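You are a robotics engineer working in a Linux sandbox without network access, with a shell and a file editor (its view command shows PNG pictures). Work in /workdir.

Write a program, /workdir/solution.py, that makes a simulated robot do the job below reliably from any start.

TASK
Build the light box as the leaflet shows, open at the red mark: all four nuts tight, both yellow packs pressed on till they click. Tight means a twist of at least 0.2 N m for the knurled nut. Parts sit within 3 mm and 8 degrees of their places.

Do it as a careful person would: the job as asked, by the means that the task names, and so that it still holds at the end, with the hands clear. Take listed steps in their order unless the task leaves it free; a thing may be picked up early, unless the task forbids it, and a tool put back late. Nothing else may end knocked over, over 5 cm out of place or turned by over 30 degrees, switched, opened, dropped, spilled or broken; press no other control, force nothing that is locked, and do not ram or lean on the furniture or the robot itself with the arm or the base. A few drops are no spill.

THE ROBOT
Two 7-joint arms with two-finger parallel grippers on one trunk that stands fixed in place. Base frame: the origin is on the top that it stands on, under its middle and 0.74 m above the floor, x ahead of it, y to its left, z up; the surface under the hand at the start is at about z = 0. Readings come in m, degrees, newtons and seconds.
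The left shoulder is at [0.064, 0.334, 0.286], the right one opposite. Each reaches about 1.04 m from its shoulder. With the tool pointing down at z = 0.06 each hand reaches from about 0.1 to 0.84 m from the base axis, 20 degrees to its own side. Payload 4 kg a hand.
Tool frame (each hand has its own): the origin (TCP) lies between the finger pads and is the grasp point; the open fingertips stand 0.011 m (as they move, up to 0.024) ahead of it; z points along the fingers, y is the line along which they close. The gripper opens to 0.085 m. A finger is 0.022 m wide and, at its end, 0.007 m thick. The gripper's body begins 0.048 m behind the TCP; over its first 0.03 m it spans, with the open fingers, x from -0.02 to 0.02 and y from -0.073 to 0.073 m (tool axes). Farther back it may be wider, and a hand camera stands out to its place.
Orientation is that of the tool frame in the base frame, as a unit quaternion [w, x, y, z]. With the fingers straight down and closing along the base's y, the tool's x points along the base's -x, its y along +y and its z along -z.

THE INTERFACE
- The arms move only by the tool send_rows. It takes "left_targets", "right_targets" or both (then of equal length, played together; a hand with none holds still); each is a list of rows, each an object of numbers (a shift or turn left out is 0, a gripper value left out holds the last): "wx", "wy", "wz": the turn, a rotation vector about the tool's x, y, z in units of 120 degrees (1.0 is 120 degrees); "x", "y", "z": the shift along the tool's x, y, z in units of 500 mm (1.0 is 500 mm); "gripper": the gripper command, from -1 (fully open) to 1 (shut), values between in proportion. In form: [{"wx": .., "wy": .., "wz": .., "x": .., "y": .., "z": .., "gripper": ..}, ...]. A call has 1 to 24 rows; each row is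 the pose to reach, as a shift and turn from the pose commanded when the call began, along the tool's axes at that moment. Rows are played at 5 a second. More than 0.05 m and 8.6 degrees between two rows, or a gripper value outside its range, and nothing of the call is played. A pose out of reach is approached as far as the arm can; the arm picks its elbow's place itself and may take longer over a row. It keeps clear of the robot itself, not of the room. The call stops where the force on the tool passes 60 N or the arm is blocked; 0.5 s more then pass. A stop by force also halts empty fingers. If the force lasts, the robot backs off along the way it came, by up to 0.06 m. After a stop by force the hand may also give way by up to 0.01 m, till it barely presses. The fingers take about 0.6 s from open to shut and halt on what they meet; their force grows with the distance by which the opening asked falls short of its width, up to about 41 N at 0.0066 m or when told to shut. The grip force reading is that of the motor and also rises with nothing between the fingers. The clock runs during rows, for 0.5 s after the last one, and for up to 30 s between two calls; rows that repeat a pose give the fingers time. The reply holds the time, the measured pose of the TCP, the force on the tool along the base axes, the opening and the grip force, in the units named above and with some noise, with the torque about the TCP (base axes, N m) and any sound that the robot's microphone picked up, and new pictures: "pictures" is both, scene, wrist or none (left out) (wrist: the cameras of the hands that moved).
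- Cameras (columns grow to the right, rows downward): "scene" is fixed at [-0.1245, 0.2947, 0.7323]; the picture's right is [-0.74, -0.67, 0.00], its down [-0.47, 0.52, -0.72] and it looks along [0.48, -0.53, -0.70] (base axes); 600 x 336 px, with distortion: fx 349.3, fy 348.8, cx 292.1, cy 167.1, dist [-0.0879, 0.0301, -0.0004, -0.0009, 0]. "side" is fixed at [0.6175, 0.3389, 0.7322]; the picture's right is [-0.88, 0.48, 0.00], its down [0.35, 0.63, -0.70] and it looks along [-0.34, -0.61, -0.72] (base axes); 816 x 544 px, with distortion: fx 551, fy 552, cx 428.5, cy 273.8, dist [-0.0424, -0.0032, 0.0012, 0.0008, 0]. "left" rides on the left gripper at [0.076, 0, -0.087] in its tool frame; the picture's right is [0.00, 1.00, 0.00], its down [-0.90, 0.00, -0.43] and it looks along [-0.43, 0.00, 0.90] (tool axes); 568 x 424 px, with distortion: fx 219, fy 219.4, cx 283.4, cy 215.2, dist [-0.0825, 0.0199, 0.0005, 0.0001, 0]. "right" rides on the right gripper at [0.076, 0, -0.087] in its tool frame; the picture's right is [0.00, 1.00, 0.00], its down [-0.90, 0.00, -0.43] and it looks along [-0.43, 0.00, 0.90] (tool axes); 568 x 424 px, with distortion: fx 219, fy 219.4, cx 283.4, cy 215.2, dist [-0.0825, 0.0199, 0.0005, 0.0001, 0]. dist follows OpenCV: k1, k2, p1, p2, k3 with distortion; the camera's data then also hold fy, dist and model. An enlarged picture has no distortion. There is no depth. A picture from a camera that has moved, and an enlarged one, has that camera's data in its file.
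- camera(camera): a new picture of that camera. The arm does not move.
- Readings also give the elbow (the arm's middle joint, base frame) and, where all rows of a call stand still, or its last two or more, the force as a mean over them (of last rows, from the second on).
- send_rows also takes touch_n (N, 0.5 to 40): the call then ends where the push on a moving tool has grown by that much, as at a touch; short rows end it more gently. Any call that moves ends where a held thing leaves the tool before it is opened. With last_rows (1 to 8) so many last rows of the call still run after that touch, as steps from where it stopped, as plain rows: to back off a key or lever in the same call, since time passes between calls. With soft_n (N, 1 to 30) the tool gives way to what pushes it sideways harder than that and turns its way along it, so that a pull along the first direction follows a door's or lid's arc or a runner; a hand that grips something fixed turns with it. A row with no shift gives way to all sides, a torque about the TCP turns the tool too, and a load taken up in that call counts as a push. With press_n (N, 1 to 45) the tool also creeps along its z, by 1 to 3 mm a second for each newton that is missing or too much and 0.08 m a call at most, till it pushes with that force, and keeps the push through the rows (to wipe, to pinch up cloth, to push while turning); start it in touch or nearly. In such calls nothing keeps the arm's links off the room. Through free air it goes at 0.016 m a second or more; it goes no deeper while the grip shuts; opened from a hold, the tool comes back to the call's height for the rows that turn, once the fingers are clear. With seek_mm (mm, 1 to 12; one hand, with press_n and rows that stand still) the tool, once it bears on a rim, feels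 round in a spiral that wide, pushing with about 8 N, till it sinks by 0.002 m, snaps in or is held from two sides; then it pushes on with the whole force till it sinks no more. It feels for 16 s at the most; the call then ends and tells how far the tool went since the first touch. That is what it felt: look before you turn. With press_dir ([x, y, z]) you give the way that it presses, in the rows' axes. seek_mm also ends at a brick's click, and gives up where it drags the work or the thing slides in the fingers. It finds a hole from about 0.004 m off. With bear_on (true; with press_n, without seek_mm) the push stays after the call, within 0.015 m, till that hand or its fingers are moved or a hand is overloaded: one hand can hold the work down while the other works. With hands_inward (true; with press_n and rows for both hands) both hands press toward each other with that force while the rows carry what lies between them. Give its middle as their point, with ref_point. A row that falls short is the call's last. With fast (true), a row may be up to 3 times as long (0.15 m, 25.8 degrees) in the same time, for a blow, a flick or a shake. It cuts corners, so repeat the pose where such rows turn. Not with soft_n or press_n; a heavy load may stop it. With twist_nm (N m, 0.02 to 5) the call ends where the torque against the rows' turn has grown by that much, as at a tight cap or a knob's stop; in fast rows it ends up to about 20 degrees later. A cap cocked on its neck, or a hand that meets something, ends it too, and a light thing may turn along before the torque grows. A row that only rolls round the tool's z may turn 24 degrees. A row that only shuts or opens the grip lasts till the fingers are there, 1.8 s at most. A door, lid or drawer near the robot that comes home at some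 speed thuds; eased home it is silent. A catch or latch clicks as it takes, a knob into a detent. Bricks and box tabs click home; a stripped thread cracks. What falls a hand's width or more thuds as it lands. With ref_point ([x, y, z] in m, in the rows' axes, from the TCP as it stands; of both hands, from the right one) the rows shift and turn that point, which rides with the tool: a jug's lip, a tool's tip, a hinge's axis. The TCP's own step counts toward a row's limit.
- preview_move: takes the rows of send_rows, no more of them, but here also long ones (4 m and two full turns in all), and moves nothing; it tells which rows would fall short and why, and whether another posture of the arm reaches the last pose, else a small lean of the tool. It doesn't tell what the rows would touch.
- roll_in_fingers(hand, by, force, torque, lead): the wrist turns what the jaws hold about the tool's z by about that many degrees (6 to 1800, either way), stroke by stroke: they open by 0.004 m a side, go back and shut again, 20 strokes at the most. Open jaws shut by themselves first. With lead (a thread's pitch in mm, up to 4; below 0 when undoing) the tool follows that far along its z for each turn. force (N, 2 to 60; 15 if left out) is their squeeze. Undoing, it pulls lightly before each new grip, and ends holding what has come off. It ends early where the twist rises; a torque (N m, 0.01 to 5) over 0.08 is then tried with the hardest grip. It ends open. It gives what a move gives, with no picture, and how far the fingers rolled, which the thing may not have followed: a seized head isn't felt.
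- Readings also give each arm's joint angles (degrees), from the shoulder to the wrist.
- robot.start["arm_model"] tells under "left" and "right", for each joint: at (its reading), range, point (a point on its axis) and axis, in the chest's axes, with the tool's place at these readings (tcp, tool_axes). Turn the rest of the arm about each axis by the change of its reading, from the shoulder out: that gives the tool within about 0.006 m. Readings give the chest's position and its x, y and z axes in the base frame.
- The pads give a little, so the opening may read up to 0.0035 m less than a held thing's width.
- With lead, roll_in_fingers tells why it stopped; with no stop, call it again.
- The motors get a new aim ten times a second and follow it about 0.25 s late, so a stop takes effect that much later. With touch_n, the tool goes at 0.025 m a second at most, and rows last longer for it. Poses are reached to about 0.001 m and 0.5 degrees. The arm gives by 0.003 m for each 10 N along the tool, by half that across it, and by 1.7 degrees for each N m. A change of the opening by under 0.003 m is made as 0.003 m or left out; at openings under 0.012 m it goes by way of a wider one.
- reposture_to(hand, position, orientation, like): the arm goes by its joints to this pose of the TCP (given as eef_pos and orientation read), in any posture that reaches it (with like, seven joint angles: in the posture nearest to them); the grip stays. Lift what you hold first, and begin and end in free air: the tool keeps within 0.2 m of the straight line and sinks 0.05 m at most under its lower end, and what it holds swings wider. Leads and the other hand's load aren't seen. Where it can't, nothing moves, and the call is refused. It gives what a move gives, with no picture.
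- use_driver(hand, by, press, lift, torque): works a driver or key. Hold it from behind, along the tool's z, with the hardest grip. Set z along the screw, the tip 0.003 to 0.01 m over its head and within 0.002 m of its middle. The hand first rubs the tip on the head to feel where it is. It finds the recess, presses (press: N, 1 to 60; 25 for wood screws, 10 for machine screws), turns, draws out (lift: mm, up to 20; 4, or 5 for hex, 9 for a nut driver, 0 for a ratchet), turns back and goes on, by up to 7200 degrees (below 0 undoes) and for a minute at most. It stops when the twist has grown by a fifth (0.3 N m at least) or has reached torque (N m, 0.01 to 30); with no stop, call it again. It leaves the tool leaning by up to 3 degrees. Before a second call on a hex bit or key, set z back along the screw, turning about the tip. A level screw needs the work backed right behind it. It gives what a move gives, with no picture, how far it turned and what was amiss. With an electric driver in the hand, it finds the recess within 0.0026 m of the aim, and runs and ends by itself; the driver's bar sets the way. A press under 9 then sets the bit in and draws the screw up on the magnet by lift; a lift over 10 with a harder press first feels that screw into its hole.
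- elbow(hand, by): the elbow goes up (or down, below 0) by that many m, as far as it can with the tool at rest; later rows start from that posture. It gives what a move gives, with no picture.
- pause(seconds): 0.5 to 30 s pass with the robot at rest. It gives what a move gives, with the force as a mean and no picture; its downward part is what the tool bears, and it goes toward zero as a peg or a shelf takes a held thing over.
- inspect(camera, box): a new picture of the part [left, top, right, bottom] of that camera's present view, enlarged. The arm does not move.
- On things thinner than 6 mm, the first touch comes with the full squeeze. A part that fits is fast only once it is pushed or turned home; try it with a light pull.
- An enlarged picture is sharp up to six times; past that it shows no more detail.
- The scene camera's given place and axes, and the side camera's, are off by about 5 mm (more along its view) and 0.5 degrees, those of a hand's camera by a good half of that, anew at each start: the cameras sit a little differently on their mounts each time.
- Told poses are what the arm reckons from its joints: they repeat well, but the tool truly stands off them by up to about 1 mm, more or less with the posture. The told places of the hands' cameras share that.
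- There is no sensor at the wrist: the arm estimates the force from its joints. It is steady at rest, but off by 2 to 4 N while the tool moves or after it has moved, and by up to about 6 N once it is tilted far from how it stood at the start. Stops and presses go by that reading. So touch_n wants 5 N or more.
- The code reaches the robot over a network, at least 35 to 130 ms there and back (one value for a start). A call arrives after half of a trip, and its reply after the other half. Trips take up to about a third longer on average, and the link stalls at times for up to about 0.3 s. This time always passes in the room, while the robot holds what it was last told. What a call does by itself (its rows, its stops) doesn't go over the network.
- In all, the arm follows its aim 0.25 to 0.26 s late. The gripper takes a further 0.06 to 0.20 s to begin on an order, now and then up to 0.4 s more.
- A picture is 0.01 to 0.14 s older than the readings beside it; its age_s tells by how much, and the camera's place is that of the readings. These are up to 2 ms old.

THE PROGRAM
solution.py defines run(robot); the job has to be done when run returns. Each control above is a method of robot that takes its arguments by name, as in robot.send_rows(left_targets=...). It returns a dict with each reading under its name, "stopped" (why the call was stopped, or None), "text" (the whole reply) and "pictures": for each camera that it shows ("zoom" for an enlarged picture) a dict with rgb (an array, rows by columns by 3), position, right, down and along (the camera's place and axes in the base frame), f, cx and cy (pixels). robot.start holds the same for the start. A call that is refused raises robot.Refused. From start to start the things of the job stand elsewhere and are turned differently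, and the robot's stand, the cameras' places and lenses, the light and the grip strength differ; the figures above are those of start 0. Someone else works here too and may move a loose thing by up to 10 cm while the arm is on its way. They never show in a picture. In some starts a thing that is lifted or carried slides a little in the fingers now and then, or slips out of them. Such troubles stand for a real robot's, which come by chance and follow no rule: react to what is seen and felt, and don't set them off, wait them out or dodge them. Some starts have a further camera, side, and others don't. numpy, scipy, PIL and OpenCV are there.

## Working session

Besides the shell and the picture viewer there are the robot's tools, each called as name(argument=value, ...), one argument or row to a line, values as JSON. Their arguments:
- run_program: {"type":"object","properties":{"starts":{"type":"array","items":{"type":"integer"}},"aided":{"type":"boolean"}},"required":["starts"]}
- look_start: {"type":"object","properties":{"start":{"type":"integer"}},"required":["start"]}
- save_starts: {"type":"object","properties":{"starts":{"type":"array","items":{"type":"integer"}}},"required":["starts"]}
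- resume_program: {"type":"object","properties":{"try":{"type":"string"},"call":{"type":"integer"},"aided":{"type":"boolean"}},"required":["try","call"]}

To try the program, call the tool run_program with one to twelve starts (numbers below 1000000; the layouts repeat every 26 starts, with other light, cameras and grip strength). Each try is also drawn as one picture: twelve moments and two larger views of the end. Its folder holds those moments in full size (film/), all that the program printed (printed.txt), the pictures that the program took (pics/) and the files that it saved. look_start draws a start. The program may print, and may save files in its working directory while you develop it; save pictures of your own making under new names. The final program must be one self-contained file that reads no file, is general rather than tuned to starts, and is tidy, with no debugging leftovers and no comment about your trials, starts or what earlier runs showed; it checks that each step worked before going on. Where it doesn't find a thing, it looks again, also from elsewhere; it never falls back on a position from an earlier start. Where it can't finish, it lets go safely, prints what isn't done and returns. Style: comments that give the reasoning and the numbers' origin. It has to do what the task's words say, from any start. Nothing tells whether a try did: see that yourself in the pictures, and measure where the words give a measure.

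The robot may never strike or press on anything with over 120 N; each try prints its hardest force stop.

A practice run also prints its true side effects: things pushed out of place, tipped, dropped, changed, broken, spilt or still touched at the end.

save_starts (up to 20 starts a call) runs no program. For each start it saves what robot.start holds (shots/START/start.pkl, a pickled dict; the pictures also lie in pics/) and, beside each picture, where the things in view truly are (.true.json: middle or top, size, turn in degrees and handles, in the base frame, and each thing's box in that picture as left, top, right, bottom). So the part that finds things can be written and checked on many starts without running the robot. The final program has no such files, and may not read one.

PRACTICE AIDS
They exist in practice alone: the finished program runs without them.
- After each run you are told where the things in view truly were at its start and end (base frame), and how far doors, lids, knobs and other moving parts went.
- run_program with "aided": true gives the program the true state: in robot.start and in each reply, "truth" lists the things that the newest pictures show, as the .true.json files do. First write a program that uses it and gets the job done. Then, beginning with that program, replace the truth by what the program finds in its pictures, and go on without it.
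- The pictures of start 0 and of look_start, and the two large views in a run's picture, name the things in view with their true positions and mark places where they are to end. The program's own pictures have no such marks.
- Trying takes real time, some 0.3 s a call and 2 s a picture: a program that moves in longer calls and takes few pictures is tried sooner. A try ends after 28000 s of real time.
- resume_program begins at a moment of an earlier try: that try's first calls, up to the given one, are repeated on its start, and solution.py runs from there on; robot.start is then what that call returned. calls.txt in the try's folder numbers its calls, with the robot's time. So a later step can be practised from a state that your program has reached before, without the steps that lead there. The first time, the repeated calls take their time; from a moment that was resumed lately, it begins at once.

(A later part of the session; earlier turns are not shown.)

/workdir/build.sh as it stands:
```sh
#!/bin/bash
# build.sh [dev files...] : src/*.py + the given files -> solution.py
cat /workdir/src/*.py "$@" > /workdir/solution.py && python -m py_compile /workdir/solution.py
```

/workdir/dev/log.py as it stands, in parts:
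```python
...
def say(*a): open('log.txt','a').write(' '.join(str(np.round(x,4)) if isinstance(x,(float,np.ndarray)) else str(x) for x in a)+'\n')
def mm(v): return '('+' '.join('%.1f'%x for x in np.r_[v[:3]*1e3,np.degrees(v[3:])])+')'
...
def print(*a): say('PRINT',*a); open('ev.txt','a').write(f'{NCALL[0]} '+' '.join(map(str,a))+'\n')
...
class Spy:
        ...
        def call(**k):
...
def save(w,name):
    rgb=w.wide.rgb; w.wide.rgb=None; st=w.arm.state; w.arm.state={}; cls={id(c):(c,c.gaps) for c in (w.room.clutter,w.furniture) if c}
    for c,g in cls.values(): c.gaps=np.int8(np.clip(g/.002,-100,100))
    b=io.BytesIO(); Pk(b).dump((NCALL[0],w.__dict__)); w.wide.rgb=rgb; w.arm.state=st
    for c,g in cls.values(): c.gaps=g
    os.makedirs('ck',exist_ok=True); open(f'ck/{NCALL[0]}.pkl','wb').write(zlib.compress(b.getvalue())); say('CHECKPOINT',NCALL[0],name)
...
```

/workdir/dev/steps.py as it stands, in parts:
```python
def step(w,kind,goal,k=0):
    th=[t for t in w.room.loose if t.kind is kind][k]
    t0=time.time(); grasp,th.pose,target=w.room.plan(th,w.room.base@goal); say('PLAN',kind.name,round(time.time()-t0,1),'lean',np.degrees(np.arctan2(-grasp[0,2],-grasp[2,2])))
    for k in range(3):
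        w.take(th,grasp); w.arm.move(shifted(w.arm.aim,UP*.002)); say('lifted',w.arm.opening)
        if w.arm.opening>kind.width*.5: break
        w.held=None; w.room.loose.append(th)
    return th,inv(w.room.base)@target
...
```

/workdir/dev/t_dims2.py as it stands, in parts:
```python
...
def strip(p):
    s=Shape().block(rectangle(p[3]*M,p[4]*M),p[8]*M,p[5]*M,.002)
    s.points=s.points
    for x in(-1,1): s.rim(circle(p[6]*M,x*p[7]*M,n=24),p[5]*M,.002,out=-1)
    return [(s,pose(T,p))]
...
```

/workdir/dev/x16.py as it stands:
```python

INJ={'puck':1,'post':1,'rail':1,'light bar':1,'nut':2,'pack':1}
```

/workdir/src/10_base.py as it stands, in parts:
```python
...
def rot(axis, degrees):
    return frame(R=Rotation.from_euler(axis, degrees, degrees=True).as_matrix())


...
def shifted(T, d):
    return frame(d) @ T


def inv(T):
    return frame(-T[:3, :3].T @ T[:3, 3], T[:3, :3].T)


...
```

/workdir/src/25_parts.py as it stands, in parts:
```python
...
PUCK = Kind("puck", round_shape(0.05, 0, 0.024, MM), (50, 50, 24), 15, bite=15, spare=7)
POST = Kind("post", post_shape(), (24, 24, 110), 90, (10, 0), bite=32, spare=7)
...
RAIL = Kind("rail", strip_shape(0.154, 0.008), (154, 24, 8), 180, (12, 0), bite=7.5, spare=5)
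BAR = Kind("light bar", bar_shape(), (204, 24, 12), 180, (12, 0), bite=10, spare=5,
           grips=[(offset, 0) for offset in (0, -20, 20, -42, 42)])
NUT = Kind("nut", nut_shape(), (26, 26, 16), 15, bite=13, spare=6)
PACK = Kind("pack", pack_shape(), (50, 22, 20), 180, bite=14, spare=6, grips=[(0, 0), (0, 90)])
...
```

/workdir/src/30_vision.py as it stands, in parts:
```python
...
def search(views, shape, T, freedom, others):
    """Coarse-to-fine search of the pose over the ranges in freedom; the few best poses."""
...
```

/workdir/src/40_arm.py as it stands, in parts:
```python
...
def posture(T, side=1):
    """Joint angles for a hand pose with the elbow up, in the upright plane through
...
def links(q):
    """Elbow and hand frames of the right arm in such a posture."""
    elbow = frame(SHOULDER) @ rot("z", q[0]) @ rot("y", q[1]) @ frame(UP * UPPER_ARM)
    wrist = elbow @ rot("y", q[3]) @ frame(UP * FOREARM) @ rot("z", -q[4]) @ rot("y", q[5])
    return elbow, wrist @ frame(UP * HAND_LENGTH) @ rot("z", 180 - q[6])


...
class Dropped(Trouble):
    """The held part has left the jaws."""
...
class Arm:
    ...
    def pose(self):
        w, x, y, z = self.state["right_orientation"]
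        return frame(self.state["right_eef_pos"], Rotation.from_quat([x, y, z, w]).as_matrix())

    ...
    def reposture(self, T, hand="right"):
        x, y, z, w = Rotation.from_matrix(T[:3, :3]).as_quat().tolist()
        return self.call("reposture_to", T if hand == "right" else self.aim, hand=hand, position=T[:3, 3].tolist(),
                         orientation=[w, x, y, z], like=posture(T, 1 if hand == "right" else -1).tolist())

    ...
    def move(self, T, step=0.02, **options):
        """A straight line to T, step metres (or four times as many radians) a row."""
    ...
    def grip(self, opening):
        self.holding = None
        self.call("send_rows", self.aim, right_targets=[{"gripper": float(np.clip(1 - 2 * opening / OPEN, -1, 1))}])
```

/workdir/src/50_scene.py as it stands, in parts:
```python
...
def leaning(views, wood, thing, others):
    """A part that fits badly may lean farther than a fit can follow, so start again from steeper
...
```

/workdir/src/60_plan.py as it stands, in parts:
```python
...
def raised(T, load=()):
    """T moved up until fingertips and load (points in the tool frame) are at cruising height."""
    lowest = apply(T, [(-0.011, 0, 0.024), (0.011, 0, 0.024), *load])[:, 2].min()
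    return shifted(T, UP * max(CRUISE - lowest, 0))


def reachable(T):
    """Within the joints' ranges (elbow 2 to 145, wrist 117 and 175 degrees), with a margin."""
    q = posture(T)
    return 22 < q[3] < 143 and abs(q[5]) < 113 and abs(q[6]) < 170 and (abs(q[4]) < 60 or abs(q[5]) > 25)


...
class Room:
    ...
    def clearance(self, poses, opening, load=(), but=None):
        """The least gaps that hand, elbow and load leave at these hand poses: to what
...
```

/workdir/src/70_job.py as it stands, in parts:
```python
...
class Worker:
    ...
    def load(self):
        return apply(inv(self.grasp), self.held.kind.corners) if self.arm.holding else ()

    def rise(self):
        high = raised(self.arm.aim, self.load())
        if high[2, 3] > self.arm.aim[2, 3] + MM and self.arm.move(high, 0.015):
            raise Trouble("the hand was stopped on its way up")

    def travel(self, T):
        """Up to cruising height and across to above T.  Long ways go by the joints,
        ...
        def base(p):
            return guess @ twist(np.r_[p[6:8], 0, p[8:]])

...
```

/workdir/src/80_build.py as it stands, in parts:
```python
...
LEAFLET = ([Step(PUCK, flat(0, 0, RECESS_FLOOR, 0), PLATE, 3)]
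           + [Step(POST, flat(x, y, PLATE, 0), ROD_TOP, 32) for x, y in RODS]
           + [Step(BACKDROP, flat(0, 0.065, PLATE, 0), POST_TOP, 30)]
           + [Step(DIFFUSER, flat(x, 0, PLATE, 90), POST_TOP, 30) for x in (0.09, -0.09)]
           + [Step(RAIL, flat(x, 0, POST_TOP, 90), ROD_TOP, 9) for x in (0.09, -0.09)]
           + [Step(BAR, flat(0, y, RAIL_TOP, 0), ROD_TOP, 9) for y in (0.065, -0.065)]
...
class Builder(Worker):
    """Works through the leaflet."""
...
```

run_program(
  starts=[0,1,2,3,4,5,6,7,8,9,10,11],
  aided=true,
)

```text
start 0: the program ran to its end; ended at 170 s after 69 calls; force stops 0; side effects: none; picture: runs/033_start0/film.png
truly, at the start (base frame, m): light box base middle [0.426, -0.219, 0.078], turned -93.0 degrees; grooved post middle [0.486, -0.456, 0.065], turned -92.0 degrees; grooved post middle [0.484, -0.526, 0.065], turned -92.0 degrees; grooved post middle [0.422, -0.454, 0.065], turned -92.0 degrees; grooved post middle [0.42, -0.524, 0.065], turned -92.0 degrees; diffuser panel middle [0.4, 0.035, 0.059], turned -78.0 degrees; diffuser panel middle [0.439, 0.043, 0.059], turned -78.0 degrees; backdrop panel middle [0.478, 0.052, 0.059], turned -78.0 degrees; sample puck middle [0.318, -0.583, 0.012], turned -4.0 degrees; top rail middle [0.232, 0.046, 0.016], turned -82.0 degrees; light bar middle [0.152, -0.117, 0.008], turned 86.0 degrees; top rail middle [0.287, 0.054, 0.016], turned -82.0 degrees; light bar middle [0.298, -0.238, 0.02], turned -91.0 degrees; knurled nut middle [0.207, -0.362, 0.008], turned 105.0 degrees; knurled nut middle [0.248, -0.434, 0.008], turned 54.0 degrees; knurled nut middle [0.269, -0.382, 0.008], turned 88.0 degrees
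truly, at the end (base frame, m): light box base middle [0.426, -0.219, 0.078], turned -93.0 degrees; grooved post middle [0.486, -0.456, 0.065], turned -92.0 degrees; grooved post middle [0.484, -0.526, 0.065], turned -92.0 degrees; grooved post middle [0.422, -0.454, 0.065], turned -92.0 degrees; grooved post middle [0.42, -0.524, 0.065], turned -92.0 degrees; diffuser panel middle [0.392, 0.033, 0.059], turned -78.0 degrees; diffuser panel middle [0.43, 0.041, 0.059], turned -78.0 degrees; backdrop panel middle [0.452, 0.045, 0.069], turned -78.0 degrees; sample puck middle [0.318, -0.583, 0.012], turned -4.0 degrees; top rail middle [0.232, 0.046, 0.016], turned -82.0 degrees; light bar middle [0.152, -0.117, 0.008], turned 86.0 degrees; top rail middle [0.287, 0.054, 0.016], turned -82.0 degrees; light bar middle [0.298, -0.238, 0.02], turned -91.0 degrees; knurled nut middle [0.207, -0.362, 0.008], turned 105.0 degrees; knurled nut middle [0.248, -0.434, 0.008], turned 54.0 degrees; knurled nut middle [0.269, -0.382, 0.008], turned 88.0 degrees
left 13 calls 67 t 169.6 events 12

start 1: the program ran to its end; ended at 182 s after 81 calls; force stops 0; side effects: none; picture: runs/033_start1/film.png
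truly, at the start (base frame, m): light box base middle [0.414, -0.236, 0.078], turned -87.0 degrees; grooved post middle [0.472, -0.42, 0.065], turned -90.0 degrees; grooved post middle [0.472, -0.49, 0.065], turned -90.0 degrees; grooved post middle [0.408, -0.42, 0.065], turned -90.0 degrees; grooved post middle [0.408, -0.49, 0.065], turned -90.0 degrees; diffuser panel middle [0.416, 0.013, 0.059], turned -86.0 degrees; diffuser panel middle [0.456, 0.015, 0.059], turned -86.0 degrees; backdrop panel middle [0.496, 0.018, 0.059], turned -86.0 degrees; sample puck middle [0.598, -0.515, 0.012], turned -166.0 degrees; top rail middle [0.253, 0.055, 0.016], turned -90.0 degrees; light bar middle [0.212, -0.214, 0.02], turned -69.0 degrees; top rail middle [0.309, 0.054, 0.016], turned -90.0 degrees; light bar middle [0.263, -0.195, 0.02], turned -69.0 degrees; knurled nut middle [0.143, -0.374, 0.008], turned 174.0 degrees; knurled nut middle [0.196, -0.423, 0.008], turned -49.0 degrees; knurled nut middle [0.255, -0.363, 0.008], turned -104.0 degrees
truly, at the end (base frame, m): light box base middle [0.414, -0.236, 0.078], turned -87.0 degrees; grooved post middle [0.472, -0.42, 0.065], turned -90.0 degrees; grooved post middle [0.472, -0.49, 0.065], turned -90.0 degrees; grooved post middle [0.408, -0.42, 0.065], turned -90.0 degrees; grooved post middle [0.408, -0.49, 0.065], turned -90.0 degrees; diffuser panel middle [0.422, 0.014, 0.059], turned -86.0 degrees; diffuser panel middle [0.32, -0.253, 0.025], turned -44.0 degrees; backdrop panel middle [0.495, 0.018, 0.059], turned -86.0 degrees; sample puck middle [0.598, -0.515, 0.012], turned -166.0 degrees; top rail middle [0.253, 0.055, 0.016], turned -90.0 degrees; light bar middle [0.212, -0.214, 0.02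], turned -69.0 degrees; top rail middle [0.309, 0.054, 0.016], turned -90.0 degrees; light bar middle [0.263, -0.195, 0.02], turned -69.0 degrees; knurled nut middle [0.143, -0.374, 0.008], turned 174.0 degrees; knurled nut middle [0.196, -0.423, 0.008], turned -49.0 degrees; knurled nut middle [0.255, -0.363, 0.008], turned -104.0 degrees
left 13 calls 79 t 181.3 events 12

start 2: the program ran to its end; ended at 185 s after 81 calls; force stops 0; side effects: none; picture: runs/033_start2/film.png
truly, at the start (base frame, m): light box base middle [0.424, -0.24, 0.078], turned 84.0 degrees; grooved post middle [0.492, -0.413, 0.065], turned -103.0 degrees; grooved post middle [0.477, -0.481, 0.065], turned -103.0 degrees; grooved post middle [0.43, -0.399, 0.065], turned -103.0 degrees; grooved post middle [0.415, -0.467, 0.065], turned -103.0 degrees; diffuser panel middle [0.388, 0.0, 0.059], turned -87.0 degrees; diffuser panel middle [0.428, 0.002, 0.059], turned -87.0 degrees; backdrop panel middle [0.468, 0.004, 0.059], turned -87.0 degrees; sample puck middle [0.346, -0.577, 0.012], turned -131.0 degrees; top rail middle [0.258, 0.006, 0.016], turned -97.0 degrees; light bar middle [0.171, -0.139, 0.008], turned 81.0 degrees; top rail middle [0.314, 0.0, 0.016], turned -97.0 degrees; light bar middle [0.154, -0.452, 0.008], turned -81.0 degrees; knurled nut middle [0.288, -0.359, 0.008], turned -35.0 degrees; knurled nut middle [0.222, -0.394, 0.008], turned 129.0 degrees; knurled nut middle [0.274, -0.414, 0.008], turned 87.0 degrees
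truly, at the end (base frame, m): light box base middle [0.424, -0.24, 0.078], turned 84.0 degrees; grooved post middle [0.492, -0.413, 0.065], turned -103.0 degrees; grooved post middle [0.477, -0.481, 0.065], turned -103.0 degrees; grooved post middle [0.43, -0.399, 0.065], turned -103.0 degrees; grooved post middle [0.415, -0.467, 0.065], turned -103.0 degrees; diffuser panel middle [0.331, 0.027, 0.024], turned -89.0 degrees; diffuser panel middle [0.425, 0.002, 0.059], turned -88.0 degrees; backdrop panel middle [0.427, -0.022, 0.079], turned -88.0 degrees; sample puck middle [0.346, -0.577, 0.012], turned -131.0 degrees; top rail middle [0.258, 0.006, 0.016], turned -97.0 degrees; light bar middle [0.171, -0.139, 0.008], turned 81.0 degrees; top rail middle [0.314, 0.0, 0.016], turned -97.0 degrees; light bar middle [0.154, -0.452, 0.008], turned -81.0 degrees; knurled nut middle [0.288, -0.359, 0.008], turned -35.0 degrees; knurled nut middle [0.222, -0.394, 0.008], turned 129.0 degrees; knurled nut middle [0.274, -0.414, 0.008], turned 87.0 degrees
left 13 calls 79 t 185.1 events 12

start 3: the program ran to its end; ended at 162 s after 71 calls; force stops 0; side effects: none; picture: runs/033_start3/film.png
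truly, at the start (base frame, m): light box base middle [0.42, -0.216, 0.078], turned 90.0 degrees; grooved post middle [0.488, -0.448, 0.065], turned -95.0 degrees; grooved post middle [0.482, -0.518, 0.065], turned -95.0 degrees; grooved post middle [0.424, -0.442, 0.065], turned -95.0 degrees; grooved post middle [0.418, -0.512, 0.065], turned -95.0 degrees; diffuser panel middle [0.403, 0.031, 0.059], turned -102.0 degrees; diffuser panel middle [0.442, 0.022, 0.059], turned -102.0 degrees; backdrop panel middle [0.481, 0.014, 0.059], turned -102.0 degrees; sample puck middle [0.28, -0.591, 0.012], turned 50.0 degrees; top rail middle [0.218, 0.016, 0.016], turned -129.0 degrees; light bar middle [0.243, -0.234, 0.02], turned -86.0 degrees; top rail middle [0.261, -0.02, 0.016], turned -129.0 degrees; light bar middle [0.145, -0.285, 0.008], turned 88.0 degrees; knurled nut middle [0.257, -0.495, 0.008], turned 3.0 degrees; knurled nut middle [0.433, -0.37, 0.008], turned -154.0 degrees; knurled nut middle [0.258, -0.395, 0.008], turned -167.0 degrees
truly, at the end (base frame, m): light box base middle [0.42, -0.216, 0.078], turned 90.0 degrees; grooved post middle [0.488, -0.448, 0.065], turned -95.0 degrees; grooved post middle [0.482, -0.518, 0.065], turned -95.0 degrees; grooved post middle [0.424, -0.442, 0.065], turned -95.0 degrees; grooved post middle [0.418, -0.512, 0.065], turned -95.0 degrees; diffuser panel middle [0.397, 0.033, 0.059], turned -103.0 degrees; diffuser panel middle [0.435, 0.015, 0.06], turned -103.0 degrees; backdrop panel middle [0.482, 0.015, 0.059], turned -103.0 degrees; sample puck middle [0.28, -0.591, 0.012], turned 50.0 degrees; top rail middle [0.218, 0.016, 0.016], turned -129.0 degrees; light bar middle [0.243, -0.234,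 0.02], turned -86.0 degrees; top rail middle [0.261, -0.02, 0.016], turned -129.0 degrees; light bar middle [0.145, -0.285, 0.008], turned 88.0 degrees; knurled nut middle [0.116, -0.426, 0.008], turned 112.0 degrees; knurled nut middle [0.257, -0.495, 0.008], turned 3.0 degrees; knurled nut middle [0.433, -0.37, 0.008], turned -154.0 degrees
left 13 calls 69 t 162.1 events 12

start 4: the program ran to its end; ended at 183 s after 81 calls; force stops 0; side effects: none; picture: runs/033_start4/film.png
truly, at the start (base frame, m): light box base middle [0.358, -0.296, 0.078], turned -87.0 degrees; grooved post middle [0.431, -0.448, 0.065], turned -75.0 degrees; grooved post middle [0.449, -0.516, 0.065], turned -75.0 degrees; grooved post middle [0.369, -0.465, 0.065], turned -75.0 degrees; grooved post middle [0.388, -0.533, 0.065], turned -75.0 degrees; diffuser panel middle [0.36, -0.064, 0.059], turned -79.0 degrees; diffuser panel middle [0.399, -0.057, 0.059], turned -79.0 degrees; backdrop panel middle [0.438, -0.049, 0.059], turned -79.0 degrees; sample puck middle [0.307, -0.627, 0.012], turned 115.0 degrees; top rail middle [0.191, 0.002, 0.016], turned -130.0 degrees; light bar middle [0.164, -0.272, 0.02], turned -79.0 degrees; top rail middle [0.234, -0.033, 0.016], turned -130.0 degrees; light bar middle [0.217, -0.261, 0.02], turned -79.0 degrees; knurled nut middle [0.058, -0.481, 0.008], turned 103.0 degrees; knurled nut middle [0.175, -0.424, 0.008], turned -73.0 degrees; knurled nut middle [0.239, -0.433, 0.008], turned -107.0 degrees
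truly, at the end (base frame, m): light box base middle [0.358, -0.296, 0.078], turned -87.0 degrees; grooved post middle [0.431, -0.448, 0.065], turned -75.0 degrees; grooved post middle [0.449, -0.516, 0.065], turned -75.0 degrees; grooved post middle [0.369, -0.465, 0.065], turned -75.0 degrees; grooved post middle [0.388, -0.533, 0.065], turned -75.0 degrees; diffuser panel middle [0.356, 0.05, 0.019], turned 7.0 degrees; diffuser panel middle [0.455, -0.247, 0.041], turned -115.0 degrees; backdrop panel middle [0.438, -0.05, 0.059], turned -79.0 degrees; sample puck middle [0.307, -0.627, 0.012], turned 115.0 degrees; top rail middle [0.191, 0.002, 0.016], turned -130.0 degrees; light bar middle [0.164, -0.272, 0.02], turned -79.0 degrees; top rail middle [0.234, -0.033, 0.016], turned -130.0 degrees; light bar middle [0.217, -0.261, 0.02], turned -79.0 degrees; knurled nut middle [0.058, -0.481, 0.008], turned 103.0 degrees; knurled nut middle [0.175, -0.424, 0.008], turned -73.0 degrees; knurled nut middle [0.239, -0.433, 0.008], turned -107.0 degrees
left 13 calls 79 t 182.9 events 12

start 5: the program ran to its end; ended at 182 s after 80 calls; force stops 0; side effects: none; picture: runs/033_start5/film.png
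truly, at the start (base frame, m): light box base middle [0.427, -0.018, 0.078], turned -88.0 degrees; grooved post middle [0.476, -0.183, 0.065], turned -90.0 degrees; grooved post middle [0.477, -0.253, 0.065], turned -90.0 degrees; grooved post middle [0.412, -0.184, 0.065], turned -90.0 degrees; grooved post middle [0.413, -0.254, 0.065], turned -90.0 degrees; diffuser panel middle [0.413, 0.227, 0.059], turned -98.0 degrees; diffuser panel middle [0.453, 0.222, 0.059], turned -98.0 degrees; backdrop panel middle [0.492, 0.217, 0.059], turned -98.0 degrees; sample puck middle [0.404, -0.333, 0.012], turned -99.0 degrees; top rail middle [0.21, 0.194, 0.016], turned -79.0 degrees; light bar middle [0.218, -0.017, 0.02], turned -92.0 degrees; top rail middle [0.265, 0.205, 0.016], turned -79.0 degrees; light bar middle [0.272, -0.019, 0.02], turned -92.0 degrees; knurled nut middle [0.104, -0.197, 0.008], turned 103.0 degrees; knurled nut middle [0.292, -0.371, 0.008], turned 7.0 degrees; knurled nut middle [0.295, -0.207, 0.008], turned -95.0 degrees
truly, at the end (base frame, m): light box base middle [0.427, -0.018, 0.078], turned -88.0 degrees; grooved post middle [0.476, -0.183, 0.065], turned -90.0 degrees; grooved post middle [0.477, -0.253, 0.065], turned -90.0 degrees; grooved post middle [0.412, -0.184, 0.065], turned -90.0 degrees; grooved post middle [0.413, -0.254, 0.065], turned -90.0 degrees; diffuser panel middle [0.417, 0.228, 0.059], turned -97.0 degrees; diffuser panel middle [0.48, 0.226, 0.072], turned -99.0 degrees; backdrop panel middle [0.498, 0.215, 0.059], turned -97.0 degrees; sample puck middle [0.404, -0.333, 0.012], turned -99.0 degrees; top rail middle [0.21, 0.194, 0.016], turned -79.0 degrees; light bar middle [0.218, -0.017, 0.02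], turned -92.0 degrees; top rail middle [0.265, 0.205, 0.016], turned -79.0 degrees; light bar middle [0.272, -0.019, 0.02], turned -92.0 degrees; knurled nut middle [0.104, -0.197, 0.008], turned 103.0 degrees; knurled nut middle [0.292, -0.371, 0.008], turned 7.0 degrees; knurled nut middle [0.295, -0.207, 0.008], turned -95.0 degrees
left 13 calls 78 t 181.3 events 12

start 6: the program ran to its end; ended at 174 s after 81 calls; force stops 0; side effects: none; picture: runs/033_start6/film.png
truly, at the start (base frame, m): light box base middle [0.424, -0.13, 0.078], turned -94.0 degrees; grooved post middle [0.5, -0.298, 0.065], turned -92.0 degrees; grooved post middle [0.497, -0.368, 0.065], turned -92.0 degrees; grooved post middle [0.436, -0.295, 0.065], turned -92.0 degrees; grooved post middle [0.433, -0.365, 0.065], turned -92.0 degrees; diffuser panel middle [0.406, 0.107, 0.059], turned -99.0 degrees; diffuser panel middle [0.446, 0.101, 0.059], turned -99.0 degrees; backdrop panel middle [0.486, 0.095, 0.059], turned -99.0 degrees; sample puck middle [0.43, -0.468, 0.012], turned 145.0 degrees; top rail middle [0.196, 0.091, 0.016], turned -52.0 degrees; light bar middle [0.234, -0.106, 0.02], turned -94.0 degrees; top rail middle [0.241, 0.125, 0.016], turned -52.0 degrees; light bar middle [0.14, -0.165, 0.008], turned -116.0 degrees; knurled nut middle [0.287, -0.218, 0.008], turned 164.0 degrees; knurled nut middle [0.121, -0.406, 0.008], turned -94.0 degrees; knurled nut middle [0.234, -0.254, 0.008], turned -31.0 degrees
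truly, at the end (base frame, m): light box base middle [0.424, -0.13, 0.078], turned -94.0 degrees; grooved post middle [0.5, -0.298, 0.065], turned -92.0 degrees; grooved post middle [0.497, -0.368, 0.065], turned -92.0 degrees; grooved post middle [0.436, -0.295, 0.065], turned -92.0 degrees; grooved post middle [0.433, -0.365, 0.065], turned -92.0 degrees; diffuser panel middle [0.412, 0.106, 0.059], turned -99.0 degrees; diffuser panel middle [0.461, -0.125, 0.068], turned -157.0 degrees; backdrop panel middle [0.484, 0.095, 0.059], turned -99.0 degrees; sample puck middle [0.43, -0.468, 0.012], turned 145.0 degrees; top rail middle [0.196, 0.091, 0.016], turned -52.0 degrees; light bar middle [0.234, -0.106, 0.02], turned -94.0 degrees; top rail middle [0.241, 0.125, 0.016], turned -52.0 degrees; light bar middle [0.14, -0.165, 0.008], turned -116.0 degrees; knurled nut middle [0.287, -0.218, 0.008], turned 164.0 degrees; knurled nut middle [0.121, -0.406, 0.008], turned -94.0 degrees; knurled nut middle [0.234, -0.254, 0.008], turned -31.0 degrees
left 13 calls 79 t 174.2 events 12

start 7: the program ran to its end; ended at 182 s after 80 calls; force stops 0; side effects: none; picture: runs/033_start7/film.png
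truly, at the start (base frame, m): light box base middle [0.422, -0.125, 0.078], turned -82.0 degrees; grooved post middle [0.488, -0.314, 0.065], turned -98.0 degrees; grooved post middle [0.479, -0.383, 0.065], turned -98.0 degrees; grooved post middle [0.425, -0.305, 0.065], turned -98.0 degrees; grooved post middle [0.415, -0.375, 0.065], turned -98.0 degrees; diffuser panel middle [0.388, 0.134, 0.059], turned -85.0 degrees; diffuser panel middle [0.428, 0.138, 0.059], turned -85.0 degrees; backdrop panel middle [0.468, 0.141, 0.059], turned -85.0 degrees; sample puck middle [0.458, -0.495, 0.012], turned 122.0 degrees; top rail middle [0.23, 0.076, 0.016], turned -95.0 degrees; light bar middle [0.162, -0.037, 0.008], turned -92.0 degrees; top rail middle [0.286, 0.071, 0.016], turned -95.0 degrees; light bar middle [0.294, -0.128, 0.02], turned -90.0 degrees; knurled nut middle [0.206, -0.298, 0.008], turned -73.0 degrees; knurled nut middle [0.216, -0.354, 0.008], turned -138.0 degrees; knurled nut middle [0.174, -0.178, 0.008], turned -139.0 degrees
truly, at the end (base frame, m): light box base middle [0.422, -0.125, 0.078], turned -82.0 degrees; grooved post middle [0.488, -0.314, 0.065], turned -98.0 degrees; grooved post middle [0.479, -0.383, 0.065], turned -98.0 degrees; grooved post middle [0.425, -0.305, 0.065], turned -98.0 degrees; grooved post middle [0.415, -0.375, 0.065], turned -98.0 degrees; diffuser panel middle [0.383, 0.133, 0.059], turned -85.0 degrees; diffuser panel middle [0.423, 0.137, 0.059], turned -85.0 degrees; backdrop panel middle [0.444, 0.143, 0.072], turned -85.0 degrees; sample puck middle [0.458, -0.495, 0.012], turned 122.0 degrees; top rail middle [0.23, 0.076, 0.016], turned -95.0 degrees; light bar middle [0.162, -0.037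, 0.008], turned -92.0 degrees; top rail middle [0.286, 0.071, 0.016], turned -95.0 degrees; light bar middle [0.294, -0.128, 0.02], turned -90.0 degrees; knurled nut middle [0.206, -0.298, 0.008], turned -73.0 degrees; knurled nut middle [0.216, -0.354, 0.008], turned -138.0 degrees; knurled nut middle [0.174, -0.178, 0.008], turned -139.0 degrees
left 13 calls 78 t 181.3 events 12

start 8: the program ran to its end; ended at 174 s after 80 calls; force stops 0; side effects: none; picture: runs/033_start8/film.png
truly, at the start (base frame, m): light box base middle [0.435, -0.025, 0.078], turned -90.0 degrees; grooved post middle [0.479, -0.233, 0.065], turned -91.0 degrees; grooved post middle [0.478, -0.303, 0.065], turned -91.0 degrees; grooved post middle [0.415, -0.232, 0.065], turned -91.0 degrees; grooved post middle [0.414, -0.302, 0.065], turned -91.0 degrees; diffuser panel middle [0.363, 0.201, 0.059], turned -96.0 degrees; diffuser panel middle [0.403, 0.197, 0.059], turned -96.0 degrees; backdrop panel middle [0.442, 0.193, 0.059], turned -96.0 degrees; sample puck middle [0.227, -0.393, 0.012], turned 72.0 degrees; top rail middle [0.216, 0.24, 0.016], turned -110.0 degrees; light bar middle [0.215, -0.013, 0.02], turned -58.0 degrees; top rail middle [0.268, 0.22, 0.016], turned -110.0 degrees; light bar middle [0.261, 0.016, 0.02], turned -58.0 degrees; knurled nut middle [0.157, -0.216, 0.008], turned -169.0 degrees; knurled nut middle [0.319, -0.36, 0.008], turned -86.0 degrees; knurled nut middle [0.256, -0.214, 0.008], turned -77.0 degrees
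truly, at the end (base frame, m): light box base middle [0.435, -0.025, 0.078], turned -90.0 degrees; grooved post middle [0.479, -0.233, 0.065], turned -91.0 degrees; grooved post middle [0.478, -0.303, 0.065], turned -91.0 degrees; grooved post middle [0.415, -0.232, 0.065], turned -91.0 degrees; grooved post middle [0.414, -0.302, 0.065], turned -91.0 degrees; diffuser panel middle [0.358, 0.202, 0.059], turned -96.0 degrees; diffuser panel middle [0.398, 0.197, 0.06], turned -96.0 degrees; backdrop panel middle [0.444, 0.193, 0.059], turned -96.0 degrees; sample puck middle [0.227, -0.393, 0.012], turned 72.0 degrees; top rail middle [0.216, 0.24, 0.016], turned -110.0 degrees; light bar middle [0.215, -0.013, 0.02], turned -58.0 degrees; top rail middle [0.268, 0.22, 0.016], turned -110.0 degrees; light bar middle [0.261, 0.016, 0.02], turned -58.0 degrees; knurled nut middle [0.157, -0.216, 0.008], turned -169.0 degrees; knurled nut middle [0.319, -0.36, 0.008], turned -86.0 degrees; knurled nut middle [0.256, -0.214, 0.008], turned -77.0 degrees
left 13 calls 78 t 173.3 events 12

start 9: the program ran to its end; ended at 178 s after 81 calls; force stops 0; side effects: none; picture: runs/033_start9/film.png
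truly, at the start (base frame, m): light box base middle [0.415, -0.042, 0.078], turned -90.0 degrees; grooved post middle [0.471, -0.183, 0.065], turned -86.0 degrees; grooved post middle [0.476, -0.253, 0.065], turned -86.0 degrees; grooved post middle [0.407, -0.188, 0.065], turned -86.0 degrees; grooved post middle [0.413, -0.258, 0.065], turned -86.0 degrees; diffuser panel middle [0.378, 0.231, 0.059], turned -100.0 degrees; diffuser panel middle [0.417, 0.224, 0.059], turned -100.0 degrees; backdrop panel middle [0.456, 0.217, 0.059], turned -100.0 degrees; sample puck middle [0.507, -0.387, 0.012], turned -165.0 degrees; top rail middle [0.19, 0.212, 0.016], turned -92.0 degrees; light bar middle [0.238, -0.005, 0.02], turned -94.0 degrees; top rail middle [0.246, 0.21, 0.016], turned -92.0 degrees; light bar middle [0.292, -0.008, 0.02], turned -94.0 degrees; knurled nut middle [0.19, -0.179, 0.008], turned -151.0 degrees; knurled nut middle [0.077, -0.117, 0.008], turned 176.0 degrees; knurled nut middle [0.271, -0.219, 0.008], turned -174.0 degrees
truly, at the end (base frame, m): light box base middle [0.415, -0.042, 0.078], turned -90.0 degrees; grooved post middle [0.471, -0.183, 0.065], turned -86.0 degrees; grooved post middle [0.476, -0.253, 0.065], turned -86.0 degrees; grooved post middle [0.407, -0.188, 0.065], turned -86.0 degrees; grooved post middle [0.413, -0.258, 0.065], turned -86.0 degrees; diffuser panel middle [0.364, 0.233, 0.059], turned -100.0 degrees; diffuser panel middle [0.388, 0.228, 0.07], turned -100.0 degrees; backdrop panel middle [0.45, 0.217, 0.059], turned -100.0 degrees; sample puck middle [0.507, -0.387, 0.012], turned -165.0 degrees; top rail middle [0.19, 0.212, 0.016], turned -92.0 degrees; light bar middle [0.238, -0.005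, 0.02], turned -94.0 degrees; top rail middle [0.246, 0.21, 0.016], turned -92.0 degrees; light bar middle [0.292, -0.008, 0.02], turned -94.0 degrees; knurled nut middle [0.19, -0.179, 0.008], turned -151.0 degrees; knurled nut middle [0.077, -0.117, 0.008], turned 176.0 degrees; knurled nut middle [0.271, -0.219, 0.008], turned -174.0 degrees
left 13 calls 79 t 177.3 events 12

start 10: the program ran to its end; ended at 182 s after 81 calls; force stops 0; side effects: none; picture: runs/033_start10/film.png
truly, at the start (base frame, m): light box base middle [0.426, -0.014, 0.078], turned -93.0 degrees; grooved post middle [0.494, -0.184, 0.065], turned -92.0 degrees; grooved post middle [0.491, -0.254, 0.065], turned -92.0 degrees; grooved post middle [0.43, -0.181, 0.065], turned -92.0 degrees; grooved post middle [0.428, -0.251, 0.065], turned -92.0 degrees; diffuser panel middle [0.386, 0.237, 0.059], turned -87.0 degrees; diffuser panel middle [0.426, 0.239, 0.059], turned -87.0 degrees; backdrop panel middle [0.466, 0.241, 0.059], turned -87.0 degrees; sample puck middle [0.048, -0.204, 0.012], turned -53.0 degrees; top rail middle [0.262, 0.211, 0.016], turned -81.0 degrees; light bar middle [0.237, 0.015, 0.02], turned -103.0 degrees; top rail middle [0.317, 0.22, 0.016], turned -81.0 degrees; light bar middle [0.151, 0.065, 0.008], turned -97.0 degrees; knurled nut middle [0.142, -0.079, 0.008], turned 28.0 degrees; knurled nut middle [0.251, -0.318, 0.008], turned -17.0 degrees; knurled nut middle [0.358, -0.281, 0.008], turned 132.0 degrees
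truly, at the end (base frame, m): light box base middle [0.426, -0.014, 0.078], turned -93.0 degrees; grooved post middle [0.494, -0.184, 0.065], turned -92.0 degrees; grooved post middle [0.491, -0.254, 0.065], turned -92.0 degrees; grooved post middle [0.43, -0.181, 0.065], turned -92.0 degrees; grooved post middle [0.428, -0.251, 0.065], turned -92.0 degrees; diffuser panel middle [0.385, 0.238, 0.059], turned -87.0 degrees; diffuser panel middle [0.427, 0.207, 0.06], turned -87.0 degrees; backdrop panel middle [0.471, 0.241, 0.059], turned -87.0 degrees; sample puck middle [0.048, -0.204, 0.012], turned -53.0 degrees; top rail middle [0.262, 0.211, 0.016], turned -81.0 degrees; light bar middle [0.237, 0.015, 0.02], turned -103.0 degrees; top rail middle [0.317, 0.22, 0.016], turned -81.0 degrees; light bar middle [0.151, 0.065, 0.008], turned -97.0 degrees; knurled nut middle [0.142, -0.079, 0.008], turned 28.0 degrees; knurled nut middle [0.251, -0.318, 0.008], turned -17.0 degrees; knurled nut middle [0.358, -0.281, 0.008], turned 132.0 degrees
left 13 calls 79 t 181.8 events 12

start 11: the program ran to its end; ended at 187 s after 82 calls; force stops 0; side effects: none; picture: runs/033_start11/film.png
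truly, at the start (base frame, m): light box base middle [0.418, -0.223, 0.078], turned -91.0 degrees; grooved post middle [0.499, -0.382, 0.065], turned -98.0 degrees; grooved post middle [0.489, -0.451, 0.065], turned -98.0 degrees; grooved post middle [0.436, -0.373, 0.065], turned -98.0 degrees; grooved post middle [0.426, -0.442, 0.065], turned -98.0 degrees; diffuser panel middle [0.416, 0.029, 0.059], turned -88.0 degrees; diffuser panel middle [0.456, 0.031, 0.059], turned -88.0 degrees; backdrop panel middle [0.496, 0.033, 0.059], turned -88.0 degrees; sample puck middle [0.17, -0.356, 0.012], turned 94.0 degrees; top rail middle [0.269, 0.048, 0.016], turned -84.0 degrees; light bar middle [0.244, -0.205, 0.02], turned -87.0 degrees; top rail middle [0.325, 0.055, 0.016], turned -84.0 degrees; light bar middle [0.297, -0.202, 0.02], turned -87.0 degrees; knurled nut middle [0.323, -0.545, 0.008], turned -94.0 degrees; knurled nut middle [0.089, -0.468, 0.008], turned 24.0 degrees; knurled nut middle [0.254, -0.385, 0.008], turned -71.0 degrees
truly, at the end (base frame, m): light box base middle [0.418, -0.223, 0.078], turned -91.0 degrees; grooved post middle [0.499, -0.382, 0.065], turned -98.0 degrees; grooved post middle [0.489, -0.451, 0.065], turned -98.0 degrees; grooved post middle [0.436, -0.373, 0.065], turned -98.0 degrees; grooved post middle [0.426, -0.442, 0.065], turned -98.0 degrees; diffuser panel middle [0.455, 0.032, 0.061], turned -88.0 degrees; diffuser panel middle [0.482, 0.036, 0.071], turned -89.0 degrees; backdrop panel middle [0.502, 0.034, 0.059], turned -88.0 degrees; sample puck middle [0.17, -0.356, 0.012], turned 94.0 degrees; top rail middle [0.269, 0.048, 0.016], turned -84.0 degrees; light bar middle [0.244, -0.205, 0.02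], turned -87.0 degrees; top rail middle [0.325, 0.055, 0.016], turned -84.0 degrees; light bar middle [0.297, -0.202, 0.02], turned -87.0 degrees; knurled nut middle [0.323, -0.545, 0.008], turned -94.0 degrees; knurled nut middle [0.089, -0.468, 0.008], turned 24.0 degrees; knurled nut middle [0.254, -0.385, 0.008], turned -71.0 degrees
left 13 calls 80 t 186.5 events 12
```

```bash
cd /workdir; python - <<'E'
import re
for s in range(12):
    L=open(f'runs/033_start{s}/ev.txt').read().split('\n'); out=[]
    for l in L:
        if 'DROP' in l: out.append('\n   '+re.sub(r'\(.* ([\d.]+)\)',r'z\1',l).replace('DROP ','')+':')
        elif l.strip():
            m=re.search(r'(diffuser|backdrop) \[.*?\] (\d+) \[(.*?),(.*?)\]',l)
            out.append(f'{m[1][0]}{m[2]}/{float(m[3])*1e3:.0f}' if m else '\n   '+l[:60])
    print(s,*out)
E
python - <<'E'
import cv2,glob,numpy as np
ims=[]
for s in range(12):
    f=sorted(glob.glob(f'/workdir/runs/033_start{s}/drop*.png'))[-1]; im=cv2.imread(f); cv2.putText(im,str(s),(5,30),0,1,(0,255,255),2); ims.append(im[:360,60:508])
cv2.imwrite('/workdir/view/s1.png',np.vstack([np.hstack(ims[i:i+4]) for i in (0,4,8)]))
E
```

```text
0 
   39 backdrop rise z149.8: d2/5 d5/5 b23/20 
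   55 the jaws didn't close on the diffuser d4/5 d5/5 b26/20 
   64 the diffuser isn't where it was d4/5 d5/5 b26/20
1 
   39 backdrop rise z127.6: d2/5 d2/5 b5/5 
   58 diffuser swing z202.1: d2/5 d86/14 b5/5 
   76 diffuser rise z130.8: d5/5 d86/14 b5/5
2 
   40 backdrop swing z199.8: d2/5 d5/5 b25/25 
   56 the jaws didn't close on the diffuser d4/5 d5/5 b5/25 
   76 diffuser rise z156.6: d93/20 d5/5 b5/25
3 
   39 backdrop rise z115.9: d0/5 d0/5 b5/5 
   58 diffuser swing z196.8: d5/5 d50/24 b5/5 
   66 the diffuser isn't where it was d5/5 d50/24 b5/5
4 
   39 backdrop rise z132.4: d3/5 d3/5 b5/5 
   58 diffuser swing z200.0: d3/5 d61/13 b5/5 
   76 diffuser rise z123.5: d108/0 d61/13 b5/5
5 
   39 backdrop rise z188.0: d2/5 d2/5 b5/5 
   57 diffuser rise z116.2: d2/5 d26/20 b5/5 
   75 diffuser rise z141.7: d1/5 d26/20 b5/5
6 
   39 backdrop rise z124.1: d2/5 d3/5 b5/5 
   58 diffuser swing z204.8: d3/5 d0/14 b5/5 
   76 diffuser rise z120.2: d5/5 d0/14 b5/5
7 
   39 backdrop rise z166.5: d3/5 d5/5 b21/19 
   55 the jaws didn't close on the diffuser d3/5 d5/5 b27/20 
   75 diffuser rise z159.1: d5/5 d4/5 b26/20
8 
   39 backdrop rise z146.7: d3/5 d3/5 b5/5 
   58 diffuser rise z99.0: d5/5 d50/24 b5/5 
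   74 the jaws didn't close on the diffuser d5/5 d50/24 b5/5
9 
   40 backdrop rise z133.4: d4/5 d4/5 b2/5 
   59 diffuser rise z68.8: d5/5 d26/20 b2/5 
   75 the jaws didn't close on the diffuser d3/5 d22/19 b5/5
10 
   39 backdrop rise z116.5: d2/5 d2/5 b5/5 
   57 diffuser rise z119.1: d5/5 d2/5 b5/5 
   76 diffuser swing z199.3: d5/5 d50/24 b5/5
11 
   40 backdrop rise z77.0: d2/5 d2/5 b5/5 
   58 diffuser rise z178.3: d3/5 d26/20 b5/5 
   77 diffuser rise z96.2: d45/22 d27/20 b5/5
```

View /workdir/view/s1.png

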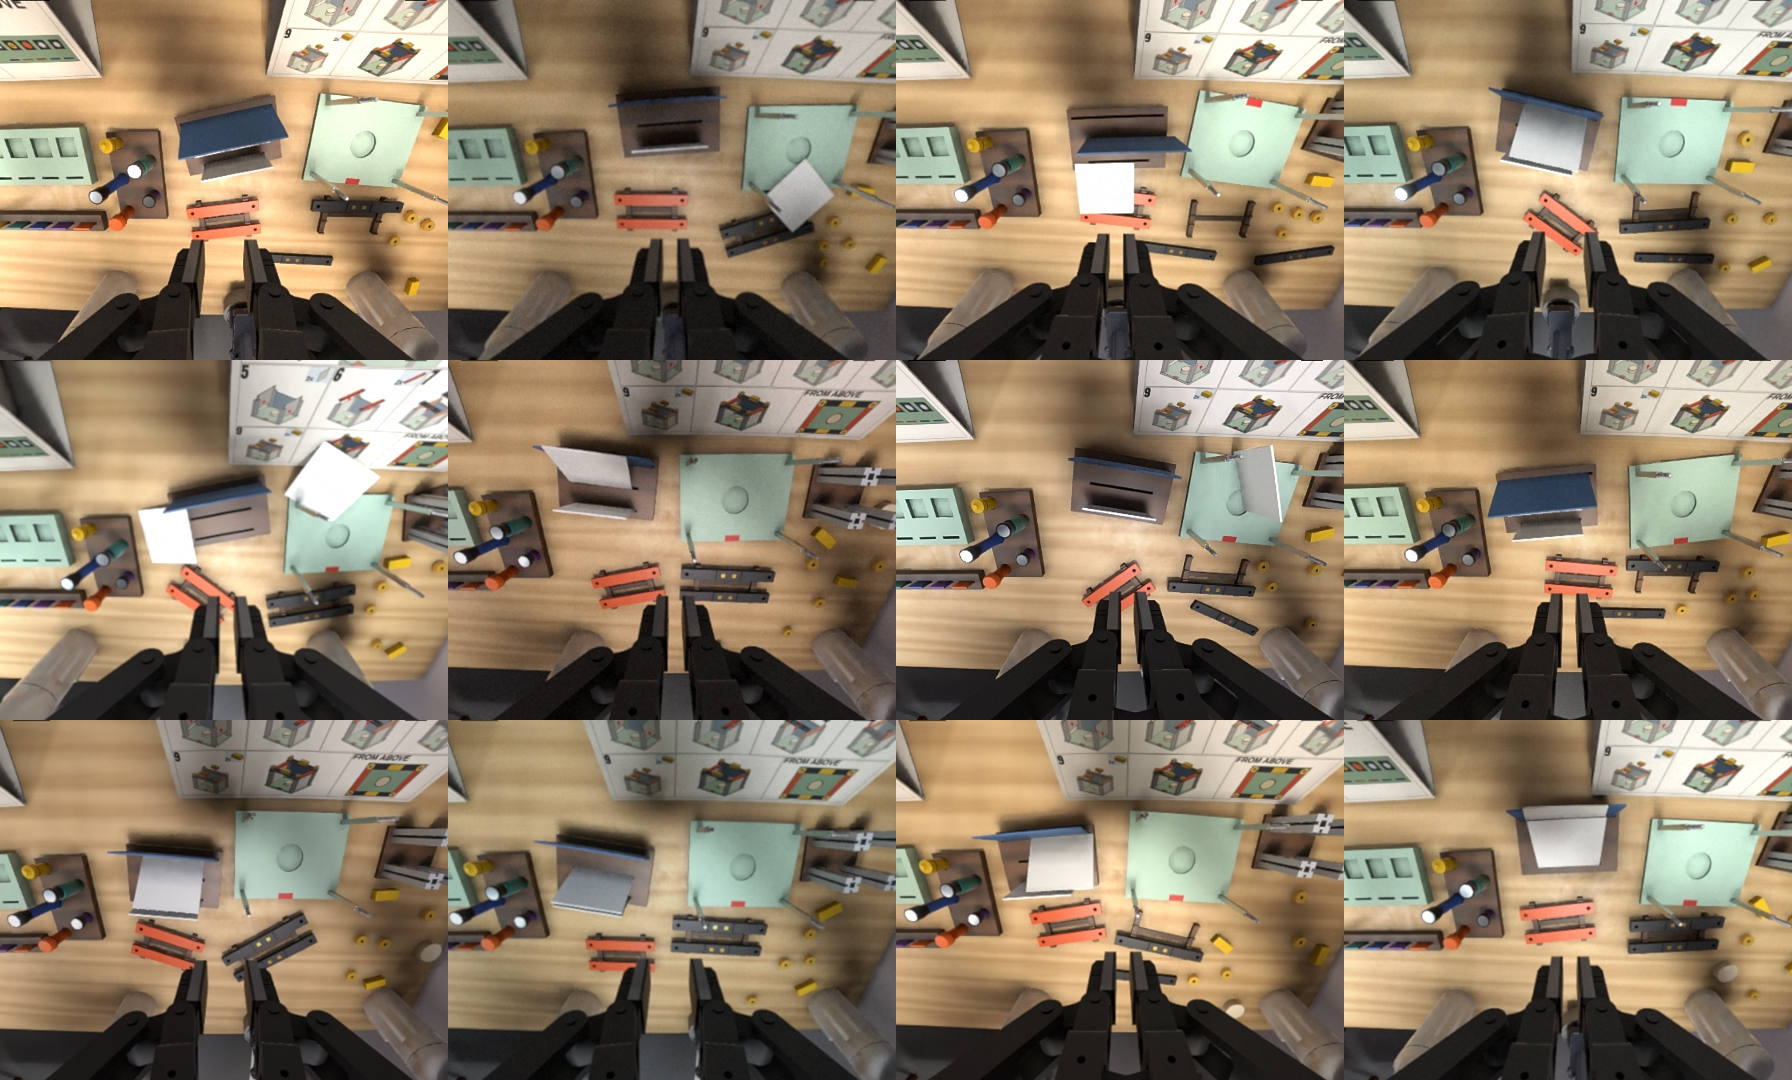

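```bash
cd /workdir
cat > dev/inj.py <<'E'

# ---- injected slips: POOL of kind names, COUNT of them per start; the jaws open a little at a random moment after the take
INJ=globals().get('INJ'); _fetch=Builder.fetch
BOX=globals().get('BOX',.1); SWING=globals().get('SWING',.18)
def fetch(w,step):
    global INJ
    place=_fetch(w,step); arm=w.arm; kind=step.kind
    rng=np.random.default_rng(int(abs(arm.pose[0,3])*1e6))
    if INJ is None:
        ix=[i for i,s in enumerate(LEAFLET) if s.kind.name in POOL]
        INJ=[int(i) for i in rng.choice(ix,COUNT,replace=False)]; say('INJ',INJ)
    if LEAFLET.index(step) in INJ:
        INJ.remove(LEAFLET.index(step))
        T=raised(arm.aim,w.load()); phase='rise'; u=rng.random(); goal=raised(w.room.base@place@w.grasp,w.load())
        if u<BOX: phase='box'; w.travel(shifted(goal,(*rng.normal(0,.006,2),0))); T=arm.aim
        elif u<BOX+SWING:
            phase='swing'; w.rise(); S=links(posture(arm.aim)+(posture(goal)-posture(arm.aim))*rng.uniform(.1,.8))[1]
            with suppress(Refused):
                if min(w.room.clearance([S],arm.opening,w.load()))>.01: w.travel(S)
            T=arm.aim
        else: T=shifted(arm.aim,(T-arm.aim)[:3,3]*rng.random())
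        s={NUT:25,PACK:20,PUCK:15,BAR:4,RAIL:4,POST:3}.get(kind,.8)
        S=T@rot('y',np.clip(rng.normal(0,s),-45,45))@rot('x',np.clip(rng.normal(0,s/2 if kind not in(BAR,RAIL) else 10),-25,25))
        arm.move(T,.015)
        if reachable(S) and min(w.room.clearance([S],arm.opening,w.load()))>.01: arm.reposture(S)
        p=(arm.pose@inv(w.grasp))[:3,3]; arm.grip(arm.holding+.008); arm.call('pause',arm.aim,seconds=1.5)
        arm.grip(.04); w.rise(); save(w,'DROPPED')
        raise Dropped(f'INJECTED {phase} {mm(p)}')
    return place
Builder.fetch=fetch
E
echo "
POOL=('puck','post','rail','light bar','nut','pack'); COUNT=4" > dev/x16.py; ./build.sh dev/log.py dev/x16.py dev/inj.py
```

```text
(no output)
```

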